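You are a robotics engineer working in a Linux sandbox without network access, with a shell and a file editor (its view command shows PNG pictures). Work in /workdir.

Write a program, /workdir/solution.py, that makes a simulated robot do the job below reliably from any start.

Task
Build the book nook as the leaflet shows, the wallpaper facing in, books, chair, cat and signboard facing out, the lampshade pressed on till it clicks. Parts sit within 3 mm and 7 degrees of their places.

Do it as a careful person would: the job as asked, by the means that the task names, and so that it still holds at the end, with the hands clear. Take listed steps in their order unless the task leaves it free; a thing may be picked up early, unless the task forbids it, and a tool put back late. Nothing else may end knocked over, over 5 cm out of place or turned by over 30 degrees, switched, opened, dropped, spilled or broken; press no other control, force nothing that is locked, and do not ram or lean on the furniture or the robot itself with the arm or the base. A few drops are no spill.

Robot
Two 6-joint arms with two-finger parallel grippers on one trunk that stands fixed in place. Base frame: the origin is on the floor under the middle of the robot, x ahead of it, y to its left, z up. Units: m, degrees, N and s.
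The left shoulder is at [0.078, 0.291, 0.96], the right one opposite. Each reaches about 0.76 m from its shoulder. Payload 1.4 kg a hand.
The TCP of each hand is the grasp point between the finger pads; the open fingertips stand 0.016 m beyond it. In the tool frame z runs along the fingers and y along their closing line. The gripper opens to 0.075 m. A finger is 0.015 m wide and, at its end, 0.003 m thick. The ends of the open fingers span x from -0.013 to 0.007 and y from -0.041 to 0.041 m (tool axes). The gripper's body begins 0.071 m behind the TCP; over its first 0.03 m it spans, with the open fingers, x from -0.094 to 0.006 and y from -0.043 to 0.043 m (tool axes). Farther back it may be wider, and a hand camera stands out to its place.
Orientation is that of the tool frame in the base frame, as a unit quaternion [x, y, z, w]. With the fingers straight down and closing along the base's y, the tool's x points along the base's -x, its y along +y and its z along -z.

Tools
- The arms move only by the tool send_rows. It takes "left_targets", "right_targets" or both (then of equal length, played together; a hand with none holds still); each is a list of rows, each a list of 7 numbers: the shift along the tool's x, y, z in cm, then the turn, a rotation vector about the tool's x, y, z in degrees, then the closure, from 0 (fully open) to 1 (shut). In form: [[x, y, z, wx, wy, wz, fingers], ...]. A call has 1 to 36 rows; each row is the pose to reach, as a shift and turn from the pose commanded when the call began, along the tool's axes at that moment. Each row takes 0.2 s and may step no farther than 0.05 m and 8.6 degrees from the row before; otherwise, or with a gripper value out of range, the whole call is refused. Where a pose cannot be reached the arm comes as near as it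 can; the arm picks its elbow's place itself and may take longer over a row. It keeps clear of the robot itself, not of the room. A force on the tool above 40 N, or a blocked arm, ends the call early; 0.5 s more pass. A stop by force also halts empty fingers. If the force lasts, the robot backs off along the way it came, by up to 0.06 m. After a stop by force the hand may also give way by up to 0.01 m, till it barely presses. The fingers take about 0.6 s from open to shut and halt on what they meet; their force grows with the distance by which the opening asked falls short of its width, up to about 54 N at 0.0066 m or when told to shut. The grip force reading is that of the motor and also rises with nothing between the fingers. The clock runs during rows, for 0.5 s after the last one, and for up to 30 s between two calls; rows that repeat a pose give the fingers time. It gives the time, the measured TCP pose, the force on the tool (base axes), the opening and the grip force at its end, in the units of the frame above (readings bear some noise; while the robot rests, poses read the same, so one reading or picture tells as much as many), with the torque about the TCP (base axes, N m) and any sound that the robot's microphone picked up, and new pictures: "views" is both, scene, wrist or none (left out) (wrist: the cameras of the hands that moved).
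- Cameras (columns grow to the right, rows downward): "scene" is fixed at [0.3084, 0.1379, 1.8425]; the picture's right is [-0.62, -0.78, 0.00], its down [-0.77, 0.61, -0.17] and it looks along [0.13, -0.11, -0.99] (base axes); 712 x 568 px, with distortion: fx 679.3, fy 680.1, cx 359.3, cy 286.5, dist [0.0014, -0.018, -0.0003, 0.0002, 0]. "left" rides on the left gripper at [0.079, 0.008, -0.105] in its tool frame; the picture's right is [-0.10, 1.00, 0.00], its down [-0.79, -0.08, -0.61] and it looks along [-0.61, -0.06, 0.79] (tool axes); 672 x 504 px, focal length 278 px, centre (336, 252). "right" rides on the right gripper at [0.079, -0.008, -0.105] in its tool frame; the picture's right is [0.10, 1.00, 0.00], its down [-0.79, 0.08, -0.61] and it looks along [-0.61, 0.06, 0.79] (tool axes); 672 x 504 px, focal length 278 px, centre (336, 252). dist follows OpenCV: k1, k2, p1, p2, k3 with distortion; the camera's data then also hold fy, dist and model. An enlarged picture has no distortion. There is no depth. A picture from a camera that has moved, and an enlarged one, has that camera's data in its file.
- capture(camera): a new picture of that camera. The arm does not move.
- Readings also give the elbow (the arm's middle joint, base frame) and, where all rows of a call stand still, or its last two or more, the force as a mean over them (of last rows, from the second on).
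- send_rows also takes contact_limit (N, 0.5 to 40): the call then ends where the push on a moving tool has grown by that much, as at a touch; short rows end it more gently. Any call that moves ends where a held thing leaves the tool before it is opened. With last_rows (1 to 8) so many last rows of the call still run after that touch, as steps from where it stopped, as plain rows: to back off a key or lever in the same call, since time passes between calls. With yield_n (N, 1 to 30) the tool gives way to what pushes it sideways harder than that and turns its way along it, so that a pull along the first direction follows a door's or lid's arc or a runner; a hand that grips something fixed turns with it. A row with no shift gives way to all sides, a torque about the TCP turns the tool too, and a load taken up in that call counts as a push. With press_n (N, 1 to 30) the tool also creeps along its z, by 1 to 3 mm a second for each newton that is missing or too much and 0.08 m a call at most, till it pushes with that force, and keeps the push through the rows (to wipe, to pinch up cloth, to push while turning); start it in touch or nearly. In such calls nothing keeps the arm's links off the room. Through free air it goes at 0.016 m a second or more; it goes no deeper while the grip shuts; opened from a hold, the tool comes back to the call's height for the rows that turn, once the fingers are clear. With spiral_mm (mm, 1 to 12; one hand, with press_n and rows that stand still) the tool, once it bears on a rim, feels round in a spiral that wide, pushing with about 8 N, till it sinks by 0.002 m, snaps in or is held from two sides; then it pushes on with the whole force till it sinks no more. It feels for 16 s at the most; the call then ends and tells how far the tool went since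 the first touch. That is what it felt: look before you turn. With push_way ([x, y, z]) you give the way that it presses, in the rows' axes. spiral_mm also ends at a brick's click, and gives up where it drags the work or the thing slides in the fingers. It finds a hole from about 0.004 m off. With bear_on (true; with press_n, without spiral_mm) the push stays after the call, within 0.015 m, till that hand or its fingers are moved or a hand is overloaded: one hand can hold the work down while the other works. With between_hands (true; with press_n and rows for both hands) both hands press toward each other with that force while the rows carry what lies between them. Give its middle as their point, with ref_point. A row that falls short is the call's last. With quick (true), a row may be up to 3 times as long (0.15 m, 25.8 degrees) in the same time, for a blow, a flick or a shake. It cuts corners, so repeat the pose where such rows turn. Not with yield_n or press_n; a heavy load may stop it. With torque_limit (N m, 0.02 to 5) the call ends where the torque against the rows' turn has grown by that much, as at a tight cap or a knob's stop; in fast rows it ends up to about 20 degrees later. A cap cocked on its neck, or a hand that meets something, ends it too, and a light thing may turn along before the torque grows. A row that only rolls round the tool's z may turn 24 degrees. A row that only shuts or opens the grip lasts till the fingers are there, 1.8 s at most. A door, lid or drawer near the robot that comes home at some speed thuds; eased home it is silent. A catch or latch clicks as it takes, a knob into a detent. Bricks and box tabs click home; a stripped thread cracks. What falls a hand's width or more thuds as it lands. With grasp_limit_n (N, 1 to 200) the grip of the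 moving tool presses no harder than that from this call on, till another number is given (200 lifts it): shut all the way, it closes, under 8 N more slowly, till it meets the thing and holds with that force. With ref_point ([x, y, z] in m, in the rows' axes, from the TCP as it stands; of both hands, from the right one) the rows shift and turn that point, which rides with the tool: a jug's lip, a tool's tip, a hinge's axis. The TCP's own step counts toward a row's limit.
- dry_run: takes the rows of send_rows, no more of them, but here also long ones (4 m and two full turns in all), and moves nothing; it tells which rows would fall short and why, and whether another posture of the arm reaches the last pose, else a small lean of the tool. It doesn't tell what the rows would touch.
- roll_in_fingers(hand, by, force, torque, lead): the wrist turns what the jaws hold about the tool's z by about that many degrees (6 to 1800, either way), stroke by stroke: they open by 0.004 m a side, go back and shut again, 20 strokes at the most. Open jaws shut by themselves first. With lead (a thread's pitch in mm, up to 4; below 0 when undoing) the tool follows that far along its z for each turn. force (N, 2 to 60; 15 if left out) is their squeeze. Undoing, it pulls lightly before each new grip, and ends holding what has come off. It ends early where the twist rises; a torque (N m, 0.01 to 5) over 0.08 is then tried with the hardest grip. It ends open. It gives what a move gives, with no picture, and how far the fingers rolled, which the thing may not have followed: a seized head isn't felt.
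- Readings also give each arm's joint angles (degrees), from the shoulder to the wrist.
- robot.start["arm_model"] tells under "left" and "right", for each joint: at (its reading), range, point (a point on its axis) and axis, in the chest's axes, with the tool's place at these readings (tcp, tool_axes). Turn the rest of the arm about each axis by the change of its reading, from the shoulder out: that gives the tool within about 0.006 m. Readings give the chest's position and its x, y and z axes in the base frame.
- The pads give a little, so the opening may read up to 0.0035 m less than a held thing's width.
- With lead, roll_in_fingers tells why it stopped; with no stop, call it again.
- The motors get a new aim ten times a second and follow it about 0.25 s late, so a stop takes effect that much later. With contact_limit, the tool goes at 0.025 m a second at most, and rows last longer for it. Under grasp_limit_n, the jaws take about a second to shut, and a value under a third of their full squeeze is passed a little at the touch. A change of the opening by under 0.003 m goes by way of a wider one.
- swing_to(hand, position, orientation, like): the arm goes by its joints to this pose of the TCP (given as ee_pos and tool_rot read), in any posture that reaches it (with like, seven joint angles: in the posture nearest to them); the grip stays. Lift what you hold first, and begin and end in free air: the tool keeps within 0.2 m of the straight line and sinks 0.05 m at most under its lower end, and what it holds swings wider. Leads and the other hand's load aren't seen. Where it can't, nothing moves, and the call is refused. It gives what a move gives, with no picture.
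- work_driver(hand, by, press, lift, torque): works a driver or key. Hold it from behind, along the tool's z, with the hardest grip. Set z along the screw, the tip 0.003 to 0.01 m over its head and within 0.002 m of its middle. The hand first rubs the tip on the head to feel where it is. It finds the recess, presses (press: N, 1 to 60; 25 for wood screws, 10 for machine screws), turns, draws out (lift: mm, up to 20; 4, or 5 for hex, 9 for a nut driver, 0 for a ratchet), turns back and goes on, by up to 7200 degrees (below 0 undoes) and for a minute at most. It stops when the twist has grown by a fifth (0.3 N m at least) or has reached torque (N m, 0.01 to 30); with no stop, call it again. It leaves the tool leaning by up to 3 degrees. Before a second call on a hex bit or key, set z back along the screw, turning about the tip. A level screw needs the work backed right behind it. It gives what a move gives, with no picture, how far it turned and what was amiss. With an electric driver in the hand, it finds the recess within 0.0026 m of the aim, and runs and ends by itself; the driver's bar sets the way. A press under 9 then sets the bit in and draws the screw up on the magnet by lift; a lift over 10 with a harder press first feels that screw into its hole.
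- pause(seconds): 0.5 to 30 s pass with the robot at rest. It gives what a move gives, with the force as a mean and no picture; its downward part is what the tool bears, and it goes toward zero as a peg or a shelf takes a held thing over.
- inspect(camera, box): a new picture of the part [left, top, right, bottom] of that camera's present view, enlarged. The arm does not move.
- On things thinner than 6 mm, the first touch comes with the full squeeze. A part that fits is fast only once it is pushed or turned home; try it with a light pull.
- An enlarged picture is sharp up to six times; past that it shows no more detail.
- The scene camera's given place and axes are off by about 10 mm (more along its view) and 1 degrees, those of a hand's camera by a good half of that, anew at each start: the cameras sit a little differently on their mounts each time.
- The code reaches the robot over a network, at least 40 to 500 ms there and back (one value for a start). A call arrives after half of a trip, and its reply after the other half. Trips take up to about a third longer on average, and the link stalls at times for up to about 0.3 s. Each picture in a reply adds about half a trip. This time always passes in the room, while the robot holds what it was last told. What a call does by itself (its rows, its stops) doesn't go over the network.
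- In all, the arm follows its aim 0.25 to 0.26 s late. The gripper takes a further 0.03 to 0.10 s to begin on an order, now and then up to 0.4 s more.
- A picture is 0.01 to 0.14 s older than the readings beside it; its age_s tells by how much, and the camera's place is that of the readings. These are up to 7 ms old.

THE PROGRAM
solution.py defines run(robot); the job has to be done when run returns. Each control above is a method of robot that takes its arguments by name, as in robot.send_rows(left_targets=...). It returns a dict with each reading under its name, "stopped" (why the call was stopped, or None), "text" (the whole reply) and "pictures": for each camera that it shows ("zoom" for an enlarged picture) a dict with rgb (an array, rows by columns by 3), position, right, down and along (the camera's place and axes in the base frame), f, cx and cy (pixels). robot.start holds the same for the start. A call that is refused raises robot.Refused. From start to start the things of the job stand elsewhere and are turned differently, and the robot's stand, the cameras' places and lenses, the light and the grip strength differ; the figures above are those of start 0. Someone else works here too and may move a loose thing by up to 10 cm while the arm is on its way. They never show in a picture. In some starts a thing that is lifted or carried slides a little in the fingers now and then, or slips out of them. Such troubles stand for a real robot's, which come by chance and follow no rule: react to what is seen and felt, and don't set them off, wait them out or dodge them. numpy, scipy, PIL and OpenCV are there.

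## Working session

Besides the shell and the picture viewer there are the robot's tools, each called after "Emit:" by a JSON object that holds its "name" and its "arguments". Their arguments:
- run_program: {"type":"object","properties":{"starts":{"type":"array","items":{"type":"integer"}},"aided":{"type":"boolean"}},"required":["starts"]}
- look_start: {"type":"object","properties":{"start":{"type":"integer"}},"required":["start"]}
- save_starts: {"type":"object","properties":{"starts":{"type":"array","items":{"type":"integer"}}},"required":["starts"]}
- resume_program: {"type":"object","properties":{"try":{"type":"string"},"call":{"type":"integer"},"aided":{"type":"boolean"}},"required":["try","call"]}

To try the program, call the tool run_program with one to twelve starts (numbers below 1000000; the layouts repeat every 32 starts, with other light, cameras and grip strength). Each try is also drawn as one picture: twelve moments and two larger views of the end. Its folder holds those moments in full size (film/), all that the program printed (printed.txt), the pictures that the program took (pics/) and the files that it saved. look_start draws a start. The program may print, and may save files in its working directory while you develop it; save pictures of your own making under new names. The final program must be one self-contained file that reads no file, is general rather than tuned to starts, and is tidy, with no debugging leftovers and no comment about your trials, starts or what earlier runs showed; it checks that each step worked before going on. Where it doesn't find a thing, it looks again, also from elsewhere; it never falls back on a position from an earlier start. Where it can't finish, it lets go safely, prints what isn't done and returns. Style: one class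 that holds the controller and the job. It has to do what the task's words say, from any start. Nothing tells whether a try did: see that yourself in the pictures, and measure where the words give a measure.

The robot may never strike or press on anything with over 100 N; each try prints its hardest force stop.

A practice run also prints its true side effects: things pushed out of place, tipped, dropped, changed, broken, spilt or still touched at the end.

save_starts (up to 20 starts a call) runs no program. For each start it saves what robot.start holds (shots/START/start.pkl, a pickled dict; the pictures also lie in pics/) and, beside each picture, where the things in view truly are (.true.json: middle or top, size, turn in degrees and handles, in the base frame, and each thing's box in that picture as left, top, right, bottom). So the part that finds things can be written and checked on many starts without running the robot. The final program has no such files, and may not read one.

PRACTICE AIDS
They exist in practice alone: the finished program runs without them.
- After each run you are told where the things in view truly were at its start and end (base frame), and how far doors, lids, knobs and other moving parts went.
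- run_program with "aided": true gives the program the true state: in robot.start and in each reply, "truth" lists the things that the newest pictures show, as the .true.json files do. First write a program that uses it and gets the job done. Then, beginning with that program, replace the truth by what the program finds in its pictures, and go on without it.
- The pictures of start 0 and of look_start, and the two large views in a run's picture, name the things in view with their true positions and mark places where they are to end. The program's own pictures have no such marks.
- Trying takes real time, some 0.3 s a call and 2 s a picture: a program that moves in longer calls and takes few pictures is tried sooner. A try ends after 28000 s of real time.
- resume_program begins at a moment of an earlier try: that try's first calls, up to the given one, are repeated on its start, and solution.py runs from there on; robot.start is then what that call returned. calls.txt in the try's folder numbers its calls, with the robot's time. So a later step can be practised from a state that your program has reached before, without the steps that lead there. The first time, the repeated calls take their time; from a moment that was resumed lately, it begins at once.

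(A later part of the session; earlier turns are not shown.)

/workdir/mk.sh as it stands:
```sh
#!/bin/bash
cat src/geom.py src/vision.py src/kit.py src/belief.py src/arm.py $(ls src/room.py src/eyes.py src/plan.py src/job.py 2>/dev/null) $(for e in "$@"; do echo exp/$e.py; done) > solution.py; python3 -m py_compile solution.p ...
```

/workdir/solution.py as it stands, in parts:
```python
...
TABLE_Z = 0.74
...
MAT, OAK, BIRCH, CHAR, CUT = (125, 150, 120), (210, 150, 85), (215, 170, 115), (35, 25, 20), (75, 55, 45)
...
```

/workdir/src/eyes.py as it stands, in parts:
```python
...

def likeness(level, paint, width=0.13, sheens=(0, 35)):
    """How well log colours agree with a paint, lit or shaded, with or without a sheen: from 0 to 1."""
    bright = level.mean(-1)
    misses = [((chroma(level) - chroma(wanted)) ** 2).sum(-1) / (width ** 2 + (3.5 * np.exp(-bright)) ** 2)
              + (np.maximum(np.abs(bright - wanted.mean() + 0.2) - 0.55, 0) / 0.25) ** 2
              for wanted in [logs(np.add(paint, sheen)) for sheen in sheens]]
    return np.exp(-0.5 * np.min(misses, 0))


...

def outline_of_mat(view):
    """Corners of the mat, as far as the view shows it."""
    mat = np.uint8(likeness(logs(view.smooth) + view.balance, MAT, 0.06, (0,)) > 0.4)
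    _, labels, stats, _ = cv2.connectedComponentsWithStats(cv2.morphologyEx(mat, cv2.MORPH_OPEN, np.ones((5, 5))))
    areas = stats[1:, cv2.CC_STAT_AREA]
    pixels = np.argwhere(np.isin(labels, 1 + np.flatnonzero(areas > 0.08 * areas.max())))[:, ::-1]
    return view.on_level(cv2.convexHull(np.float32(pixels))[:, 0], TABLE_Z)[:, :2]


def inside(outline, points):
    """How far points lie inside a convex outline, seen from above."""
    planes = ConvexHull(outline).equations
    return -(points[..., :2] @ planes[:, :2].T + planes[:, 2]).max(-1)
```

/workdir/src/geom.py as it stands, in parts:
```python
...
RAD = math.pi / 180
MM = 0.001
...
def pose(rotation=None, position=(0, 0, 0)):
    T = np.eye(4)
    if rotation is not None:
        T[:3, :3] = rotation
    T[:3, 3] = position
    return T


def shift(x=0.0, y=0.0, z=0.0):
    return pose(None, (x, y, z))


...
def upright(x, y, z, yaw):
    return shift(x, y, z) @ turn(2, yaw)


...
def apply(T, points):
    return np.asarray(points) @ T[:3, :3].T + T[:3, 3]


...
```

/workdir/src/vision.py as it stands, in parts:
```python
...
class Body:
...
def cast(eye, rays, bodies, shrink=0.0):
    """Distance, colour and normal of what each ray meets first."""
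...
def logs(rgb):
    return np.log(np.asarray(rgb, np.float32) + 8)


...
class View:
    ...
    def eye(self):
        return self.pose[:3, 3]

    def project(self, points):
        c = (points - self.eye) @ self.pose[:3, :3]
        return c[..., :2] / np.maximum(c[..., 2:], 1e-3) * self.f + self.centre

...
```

View /workdir/start0/pics/000_scene.png

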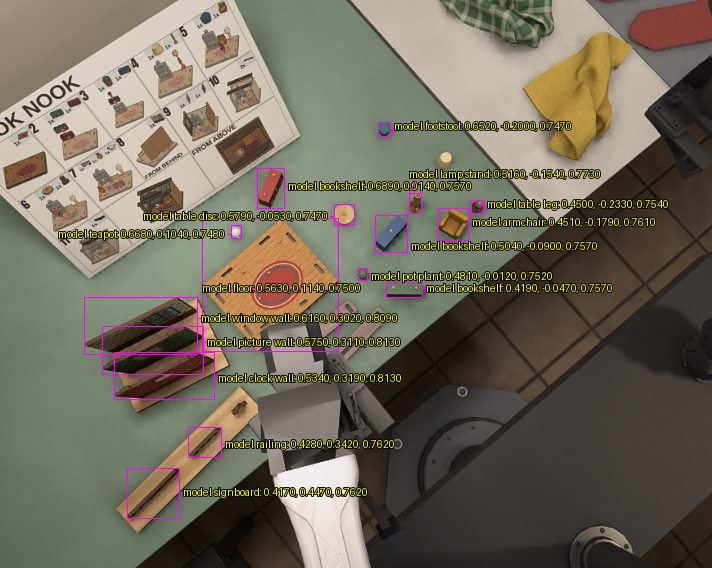

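```bash
cd /workdir && python3 -c "
import cv2
im=cv2.imread('tmp/leaf.png'); print(im.shape)
cv2.imwrite('tmp/a.png',cv2.resize(im,None,fx=1500/im.shape[1],fy=1500/im.shape[1],interpolation=cv2.INTER_AREA))"; ls runs; cat runs/011_start*/log.txt | tail -70 | cut -c1-220
```

```text
(1400, 2000, 3)
002_start1
003_start1
004_start0
005_start0
005_start10
005_start5
006_start10
006_start5
007_start10
008_start10
009_start10
010_start5
011_start5
012_start32
012_start33
012_start34
012_start35
012_start36
012_start37
012_start38
012_start39
012_start40
012_start41
012_start42
012_start43
    fit p34 right floor sup 0.85 n 407 d [-0.6   0.67 -0.84 -0.    0.05  0.1 ] sd [1.3  1.18 1.42 0.2  0.17 0.19] 0.2s
    fit p34 right table leg sup 0.50 n 113 d [ 0.86 -0.49  0.73 -0.44  1.76 -0.02] sd [1.54 2.29 1.09 1.16 1.17 0.25] 0.1s
    fit p34 right table leg sup 0.51 n 114 d [ 1.66 -0.88  1.66  0.52  3.38 -0.01] sd [2.53 3.04 2.28 6.11 6.11 0.25] 0.2s
over [-2.47  0.24 30.93  0.18] [-10.5  -8.5   1.3] 188
    fit p35 right floor sup 0.82 n 384 d [ 0.05  0.23 -0.57 -0.09  0.05 -0.03] sd [0.97 0.92 1.3  0.18 0.16 0.15] 0.2s
    fit p35 right table leg sup 0.30 n 113 d [ 1.36 -0.47  1.04  0.03  1.8  -0.03] sd [1.54 2.29 1.09 1.16 1.17 0.24] 0.1s
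    fit p35 right table leg sup 0.31 n 117 d [ 2.09 -0.73  1.93  1.24  3.91 -0.01] sd [2.52 3.04 2.28 6.11 6.11 0.24] 0.1s
near [-4.27 -0.76  5.75  0.85] [0.3 0.6 2.2] 190
['clock: 210.0', 'the right tool went since the first touch: [0.0002, 0.0, -0.001]', 'stops so far: 1']
    fit p36 right floor sup 0.84 n 377 d [ 0.68 -0.14 -1.76 -0.06 -0.22 -0.05] sd [0.94 0.97 1.39 0.19 0.16 0.14] 0.2s
    fit p36 right table leg sup 0.30 n 102 d [ 1.35 -0.51  0.91 -0.28  0.51 -0.03] sd [1.54 2.29 1.09 1.16 1.17 0.24] 0.1s
    fit p36 right table leg sup 0.29 n 113 d [ 2.11 -0.8   1.64 -0.22  1.42 -0.01] sd [2.52 3.04 2.28 6.11 6.11 0.24] 0.1s
spiral [ 2.49 -0.23  0.28  6.93] [-3.1 -2.8 11.2] 210
    fit p37 right floor sup 0.74 n 413 d [ 4.13 -4.57  0.16 -0.4  -0.86  0.14] sd [1.08 1.05 1.38 0.19 0.17 0.16] 0.2s
    fit p37 right floor sup 0.90 n 419 d [ 3.9  -4.64 -0.03 -0.05  0.1   2.05] sd [20.03 20.03  1.38  0.19  0.17  5.  ] 0.6s
    fit p37 right table leg sup 0.51 n 114 d [ 1.44 -0.75  0.9  -0.95 -0.01 -0.03] sd [1.54 2.29 1.09 1.16 1.17 0.24] 0.1s
    fit p37 right table leg sup 0.51 n 119 d [ 4.04 -2.25  2.3  -3.83 -3.25 -0.  ] sd [2.52 3.04 2.28 6.11 6.11 0.24] 0.2s
up [ 7.51 -0.22 33.16  0.12] [ 0.2 -1.7 -0.4] 214
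    fit p38 right floor sup 0.85 n 406 d [-0.63 -0.45  0.26 -0.05  0.14 -0.03] sd [0.99 1.05 1.12 0.18 0.15 0.17] 0.2s
    fit p38 right table leg sup 0.34 n 110 d [ 1.63 -0.54  1.06  0.1   0.33 -0.03] sd [1.54 2.29 1.09 1.16 1.17 0.24] 0.1s
    fit p38 right table leg sup 0.36 n 120 d [ 5.82 -1.8   2.75 -1.82 -6.85 -0.03] sd [2.52 3.04 2.28 6.11 6.11 0.24] 0.2s
near [ 3.12 -0.86 13.37  0.14] [4.1 4.1 0.8] 217
['clock: 237.7', 'the right tool went since the first touch: [0.0029, 0.0021, -0.0046]', 'stops so far: 1']
    fit p39 right floor sup 0.84 n 401 d [ 2.55 -1.09 -1.15 -0.13 -0.26 -0.02] sd [1.04 1.05 1.36 0.19 0.16 0.17] 0.2s
    fit p39 right table leg sup 0.34 n 113 d [ 1.92 -0.76  1.42 -0.29  0.41 -0.05] sd [1.54 2.29 1.09 1.16 1.17 0.24] 0.1s
    fit p39 right table leg sup 0.38 n 112 d [ 6.5  -3.49  3.66 -5.25 -5.68 -0.02] sd [2.52 3.04 2.28 6.11 6.11 0.24] 0.1s
spiral [15.64 -0.65  0.55  8.82] [ 0.   1.3 11. ] 238
    fit p40 right floor sup 0.73 n 418 d [ 4.54 -5.91  0.07 -0.45 -0.95  0.28] sd [1.14 1.09 1.32 0.19 0.16 0.18] 0.2s
    fit p40 right floor sup 0.93 n 422 d [ 4.31 -5.99 -0.13 -0.05  0.06  2.4 ] sd [20.03 20.03  1.32  0.19  0.16  5.  ] 0.5s
    fit p40 right table leg sup 0.54 n 118 d [ 1.43 -0.78  0.9  -0.93  0.09 -0.03] sd [1.54 2.29 1.09 1.16 1.17 0.24] 0.1s
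    fit p40 right table leg sup 0.55 n 116 d [ 3.48 -1.8   1.89 -2.93 -2.95 -0.01] sd [2.52 3.04 2.28 6.11 6.11 0.24] 0.1s
up [ 8.58 -2.31 32.78  0.33] [-9.8 -7.6 -0.4] 242
    fit p41 right floor sup 0.84 n 392 d [-0.56 -0.42  0.87  0.04  0.14  0.04] sd [1.08 1.1  1.14 0.18 0.15 0.16] 0.2s
    fit p41 right table leg sup 0.31 n 114 d [ 1.47 -0.58  0.9  -0.46  0.52 -0.03] sd [1.54 2.29 1.09 1.16 1.17 0.24] 0.1s
    fit p41 right table leg sup 0.34 n 119 d [ 5.09 -2.21  2.51 -3.38 -6.15 -0.02] sd [2.52 3.04 2.28 6.11 6.11 0.24] 0.2s
near [-1.01  2.18  5.42  0.17] [ 7.6  6.4 -0.4] 245
['clock: 265.0', 'the right tool went since the first touch: [0.0006, 0.0001, 0.0]', 'stops so far: 1']
    fit p42 right floor sup 0.83 n 383 d [ 1.9   0.04 -0.81 -0.04 -0.29 -0.25] sd [1.16 1.1  1.35 0.2  0.16 0.17] 0.1s
    fit p42 right table leg sup 0.41 n 111 d [ 1.82 -0.83  1.35 -0.8   0.2  -0.04] sd [1.54 2.29 1.09 1.16 1.17 0.24] 0.1s
    fit p42 right table leg sup 0.42 n 115 d [ 3.37 -1.61  1.99 -2.26 -2.16 -0.02] sd [2.52 3.04 2.28 6.11 6.11 0.24] 0.1s
spiral [11.09  3.03  5.79 12.62] [-1.6 -0.9 10. ] 265
    fit p43 right floor sup 0.91 n 414 d [-0.58  0.01 -0.3  -0.04  0.07  0.07] sd [1.16 1.11 1.33 0.2  0.16 0.18] 0.2s
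    fit p43 right table leg sup 0.59 n 114 d [ 1.84 -0.92  1.23 -0.67  0.43 -0.04] sd [1.54 2.29 1.09 1.16 1.17 0.24] 0.1s
    fit p43 right table leg sup 0.59 n 117 d [ 5.61 -3.07  3.05 -5.18 -5.62 -0.  ] sd [2.52 3.04 2.28 6.11 6.11 0.24] 0.1s
up [ 0.33 -0.95 33.7   0.4 ] [-9.9 -8.3  0.4] 269
    fit p44 right floor sup 0.86 n 388 d [ 0.08  0.2   0.21 -0.02  0.1  -0.03] sd [1.   0.99 1.23 0.19 0.15 0.15] 0.2s
    fit p44 right table leg sup 0.35 n 115 d [ 2.29 -0.79  1.38 -0.52 -0.52 -0.05] sd [1.54 2.29 1.09 1.16 1.17 0.24] 0.1s
    fit p44 right table leg sup 0.40 n 121 d [ 5.6  -2.11  2.74 -2.97 -6.84 -0.02] sd [2.52 3.04 2.28 6.11 6.11 0.24] 0.2s
near [-1.96 -0.17  8.27  0.15] [-3.3 -1.5  2.7] 272
['clock: 291.1', 'the right tool went since the first touch: [0.0019, 0.0012, -0.0048]', 'stops so far: 1']
    fit p45 right floor sup 0.85 n 386 d [-0.89 -0.24 -1.36 -0.02 -0.05 -0.08] sd [0.94 0.97 1.13 0.18 0.15 0.15] 0.2s
    fit p45 right table leg sup 0.29 n 115 d [ 2.14 -0.82  1.53 -0.35  0.25 -0.05] sd [1.54 2.29 1.09 1.16 1.17 0.23] 0.1s
    fit p45 right table leg sup 0.32 n 120 d [ 5.72 -2.71  3.27 -3.45 -4.32 -0.02] sd [2.52 3.04 2.28 6.11 6.11 0.23] 0.2s
spiral [ 2.31 -0.06  0.14  2.62] [-5.7 -4.3 10.7] 291
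    fit p46 right floor sup 0.87 n 413 d [ 0.29 -0.05  1.84  0.08  0.04  0.4 ] sd [1.11 1.05 1.1  0.19 0.16 0.17] 0.2s
    fit p46 right table leg sup 0.49 n 110 d [ 0.92 -0.59  0.76 -0.78  0.79 -0.02] sd [1.54 2.29 1.09 1.16 1.17 0.23] 0.1s
    fit p46 right table leg sup 0.53 n 115 d [ 2.69 -1.52  1.93 -1.76 -0.06 -0.01] sd [2.52 3.04 2.28 6.11 6.11 0.23] 0.1s
up [-1.14 -2.15 27.66  0.46] [-0.6 -1.2 -0.9] 295
    fit p47 right floor sup 0.85 n 395 d [ 0.01 -1.28 -1.07 -0.23  0.04  0.3 ] sd [0.96 0.97 1.16 0.19 0.15 0.15] 0.2s
    fit p47 right table leg sup 0.36 n 116 d [ 2.01 -0.76  1.48 -0.29  0.42 -0.05] sd [1.54 2.29 1.09 1.16 1.17 0.23] 0.1s
    fit p47 right table leg sup 0.35 n 118 d [ 3.49 -1.26  2.32 -0.31 -0.46 -0.02] sd [2.52 3.04 2.28 6.11 6.11 0.23] 0.2s
near [-0.72 -1.18  8.98  0.36] [3.2 2.8 2.9] 298
    fit p48 right floor sup 0.82 n 383 d [ 0.95 -0.19 -0.23 -0.05 -0.01  0.03] sd [0.79 0.81 1.07 0.17 0.13 0.13] 0.2s
    fit p48 right table leg sup 0.30 n 115 d [ 1.82 -0.77  1.35  0.02  0.48 -0.04] sd [1.54 2.29 1.09 1.16 1.17 0.23] 0.1s
    fit p48 right table leg sup 0.32 n 120 d [ 5.65 -2.82  3.23 -3.52 -4.18 -0.01] sd [2.52 3.04 2.28 6.11 6.11 0.23] 0.2s
pushed [ 1.79 -0.37  0.5   0.69] [-0.6 -0.7  6.2] 302
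    fit p49 right floor sup 0.85 n 406 d [ 0.28 -0.68  0.93 -0.04  0.05  0.1 ] sd [0.94 1.   1.29 0.19 0.15 0.14] 0.2s
    fit p49 right table leg sup 0.60 n 97 d [-2.89  0.81  3.69 -0.1  -0.17  0.02] sd [1.73 2.35 1.43 1.16 1.18 0.25] 0.1s
    fit p49 right table leg sup 0.68 n 98 d [ 3.27 -1.62  8.65 -1.59 -3.75 -0.02] sd [2.64 3.09 2.46 6.11 6.11 0.25] 0.1s
left [ 4.14 -0.02 -3.18  0.53] [-0.2 -1.1 -2. ] 306
```

View /workdir/tmp/a.png

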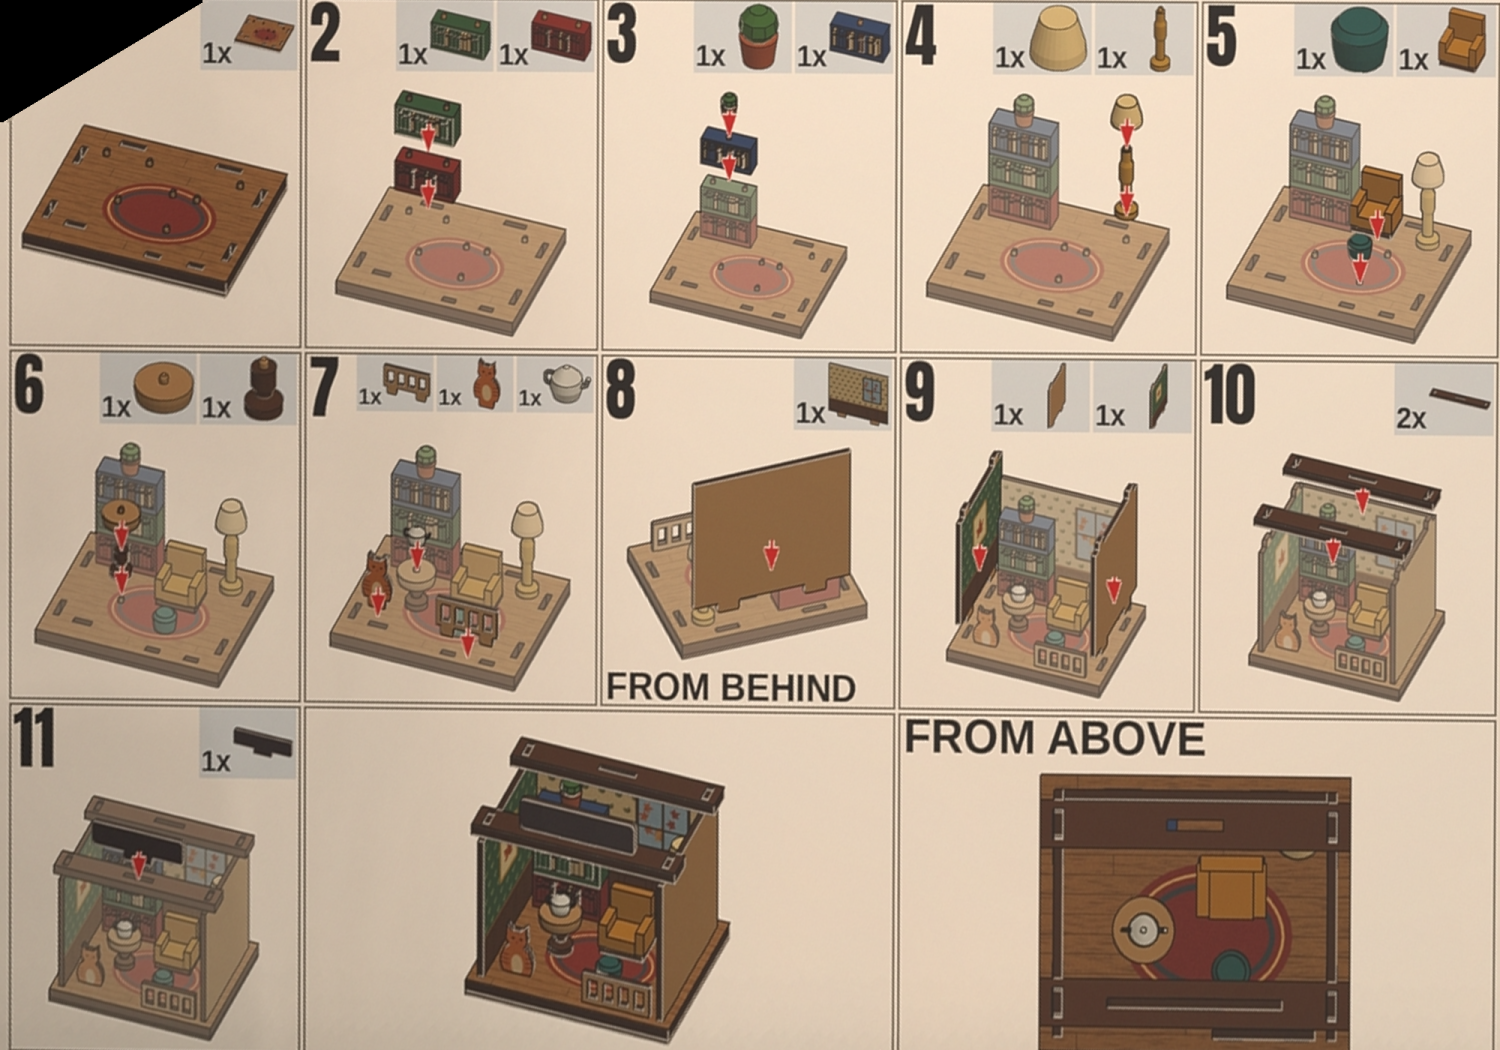

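```bash
cd /workdir && python3 - <<'E'
s=open('src/eyes.py').read()
a=s.index('def likeness'); b=s.index('def outline_of_mat')
new='''def likeness(level, paint, width=0.1, sheens=(0, 18, 40)):
    """How well log colours agree with a paint, lit or shaded, with or without a sheen: from 0 to 1."""
    red, green, blue = np.moveaxis(level, -1, 0)
    bright = (red + green + blue) / 3
    variance = width ** 2 + (3.5 * np.exp(-bright)) ** 2
    misses = [((red - green - r + g) ** 2 + (blue - green - b + g) ** 2) / variance
              + (np.maximum(np.abs(bright - (r + g + b) / 3 + 0.2) - 0.55, 0) / 0.25) ** 2
              for r, g, b in [logs(np.add(paint, sheen)) for sheen in sheens]]
    return np.exp(-0.5 * np.min(misses, 0))


class Colours:
    """Judges by the colours in a view whether bodies stand at a place. What known bodies cover says nothing."""

    def __init__(self, view, known):
        self.view, self.level = view, logs(view.smooth) + view.balance
        self.mat = likeness(self.level, MAT, 0.055, (0,))
        covered = np.zeros(self.mat.shape, np.uint8)
        for points in [apply(body.pose, solid.points) for body in known for solid in body.shape.solids]:
            if ((points - view.eye) @ view.pose[:3, 2]).max() > 0.02:
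                outline = cv2.convexHull(np.int32(np.clip(view.project(points), -2e4, 2e4) + 0.5))
                cv2.fillConvexPoly(covered, outline, 1)
                cv2.polylines(covered, [outline], True, 1, 2)
        self.open = np.pad(1 - covered[1:-1, 1:-1], 1).astype(np.float32)
        self.maps = {}

    def agreement(self, paint):
        """A map that is high where the view has this paint; a paint of -1 is the mat, and of 0 any other."""
        if paint not in self.maps:
            like = likeness(self.level, paint) if paint[0] > 0 else 0.6
            self.maps[paint] = (self.open * (self.mat if paint[0] < 0 else (1 - self.mat) * like)).ravel()
        return self.maps[paint]

    def cells(self, points, shifts):
        """The numbers of the pixels that show each point after each shift."""
        view = self.view
        own, moved = np.float32((points - view.eye) @ view.pose[:3, :3]), np.float32(shifts @ view.pose[:3, :3])
        depth = np.maximum(own[:, 2] + moved[:, 2:], 1e-3)
        column, row = (np.clip((own[:, k] + moved[:, k, None]) / depth * np.float32(view.f[k]) + np.float32(
            view.centre[k] + 0.5), 0, int(view.size[k]) - 1).astype(np.int32) for k in (0, 1))
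        return row * int(view.size[0]) + column

    def template(self, bodies, count):
        """Points on the bodies as the view would show them, with their paints, and on a rim of mat around them."""
        points = np.concatenate([apply(body.pose, body.shape.points) for body in bodies])
        rim = 2 * MM + 0.03 * np.ptp(points, axis=0).max()
        pixels = self.view.project(np.concatenate([points + rim * way for way in np.r_[np.eye(3), -np.eye(3)]]))
        pixels = np.clip(pixels, -self.view.size, 2 * self.view.size)
        area = max(cv2.contourArea(cv2.convexHull(np.float32(pixels))), 1)
        ticks = [np.arange(a, b + 1, math.sqrt(area / count)) for a, b in zip(pixels.min(0), pixels.max(0))]
        rays = self.view.rays(np.stack(np.meshgrid(*ticks), -1).reshape(-1, 2))
        depth, paints, _ = cast(self.view.eye, rays, bodies)
        grown = cast(self.view.eye, rays, bodies, -rim)[0]
        paints = np.where(np.isfinite(depth)[:, None], np.nan_to_num(paints), -1)
        depth = np.where(np.isfinite(depth), depth, grown)
        hit = np.isfinite(depth)
        return self.view.eye + rays[hit] * depth[hit, None], paints[hit]

    def scores(self, bodies, shifts=np.zeros((1, 3)), count=130):
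        """For each shift of the bodies: how well the view agrees with them, and the share of them in sight."""
        points, paints = self.template(bodies, count)
        cells, inner = self.cells(points, shifts), paints[:, 0] >= 0
        agreed, seen = np.zeros(cells.shape, np.float32), self.open.ravel()[cells]
        for paint in np.unique(paints, axis=0):
            same = (paints == paint).all(1)
            agreed[:, same] = self.agreement(tuple(paint))[cells[:, same]]
        body, rim = (agreed[:, k].sum(1) / (0.85 * seen[:, k].sum(1) + 0.15 * k.sum() + 1e-6) for k in (inner, ~inner))
        return body * (0.5 + 0.5 * rim), seen[:, inner].sum(1) / max(inner.sum(), 1)

    def search(self, bodies, symmetry, mat_outline):
        """The likeliest poses on the table, best first, for bodies that are given around the origin."""
        points = np.concatenate([apply(body.pose, body.shape.points) for body in bodies])
        size, z = np.ptp(points, axis=0)[:2], TABLE_Z - points[:, 2].min()
        pitch = 1.5 * MM + 0.06 * size.min()
        places = np.stack(np.meshgrid(np.arange(0.2, 0.85, pitch), np.arange(-0.65, 0.8, pitch), z), -1).reshape(-1, 3)
        places = places[(inside(mat_outline, places) > -10 * MM) & self.view.inside(self.view.project(places))]
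        if not len(places):
            return []

        def best(places, yaws, count):
            found, middle = [], places.mean(0)
            for yaw in yaws:
                there = [Body(body.shape, upright(*middle, yaw) @ body.pose) for body in bodies]
                scores = self.scores(there, places - middle, count)[0]
                found += [(scores[k], places[k], yaw) for k in np.argsort(-scores)[:100]]
            return sorted(found, key=lambda entry: -entry[0])

        step = 15 * RAD if size.max() < 0.1 else 10 * RAD
        yaws = np.arange(0, 2 * math.pi / symmetry - 1e-6, step) if symmetry else [0]
        near = np.array(list(itertools.product(np.arange(-4, 5) * 0.4 * pitch, repeat=2))) @ np.eye(2, 3)
        core = near * 0.15 * size.min() / pitch + (0, 0, points[:, 2].mean())
        filled = (self.open * (1 - self.mat)).ravel()[self.cells(core[::4], places)].mean(1)
        rough, fine = best(places[filled >= min(0.3, filled.max())], yaws, 60), []
        while rough and len(fine) < 4:
            _, place, yaw = rough[0]
            fine += best(place + near, yaw + step * np.arange(-2, 3) / 3 if symmetry else [0], 200)[:1]
            rough = [entry for entry in rough if math.dist(entry[1], place) > 0.7 * size.min()]
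        return [(score, upright(*place, yaw)) for score, place, yaw in sorted(fine, key=lambda entry: -entry[0])]


'''
open('src/eyes.py','w').write(s[:a]+new+s[b:])
E
OMP_NUM_THREADS=1 python3 tmp/t5.py 32 33 34 35 38 40
```

```text
32 floor 66/29 wall ra 51/36 leaflet 66/53 small r 73/63 back be 32/32 front b 32/31 red she 39/34 blue sh 44/37 armchai 58/37 green s 48/39 table d 69/31 lampsha 59/39 lamp st 45/27 teapot 65/60 footsto 63/39 pot pla 66/1 table l 46/39  8s
33 floor 67/24 wall ra 45/29 leaflet 47/45 small r 61/53 back be 51/50 front b 45/44 red she 41/35 blue sh 47/38 armchai 44/33 green s 64/46 table d 63 lampsha 44/39 lamp st 37/31 teapot 67/51 footsto 64/46 pot pla 51/27 table l 44/30  9s
34 floor 63/24 wall ra 32/31 leaflet 52/49 small r 71/64 back be 34/32 front b 30/27 red she 35/33 blue sh 43/37 armchai 54/38 green s 63/44 table d 63/25 lampsha 50/49 lamp st 47/32 teapot 64/50 footsto 60/33 pot pla 55/25 table l 35/35  9s
35 floor 58/23 wall ra 50/34 leaflet 63/53 small r 73/66 back be 33/30 front b 30/30 red she 33/30 blue sh 43/37 armchai 50/36 green s 55/43 table d 60/37 lampsha 54/51 lamp st 28/24 teapot 62/52 footsto 61/38 pot pla 55/36 table l 37/35  12s
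38 floor 62/22 wall ra 50/31 leaflet 52/44 small r 63/55 back be 55/55 front b 55/50 red she 41/37 blue sh 41/38 armchai 49/43 green s 75/59 table d 64 lampsha 52/39 lamp st 41/28 teapot 62/51 footsto 63/38 pot pla 41/30 table l 41/33  11s
40 floor 56/29 wall ra 54/33 leaflet 56/46 small r 69/57 back be 59/59 front b 59/52 red she 37/33 blue sh 43/40 armchai 56/47 green s 64/49 table d 60/28 lampsha 58/39 lamp st 42/32 teapot 66/50 footsto 66/44 pot pla 47/30 table l 44/36  10s
```

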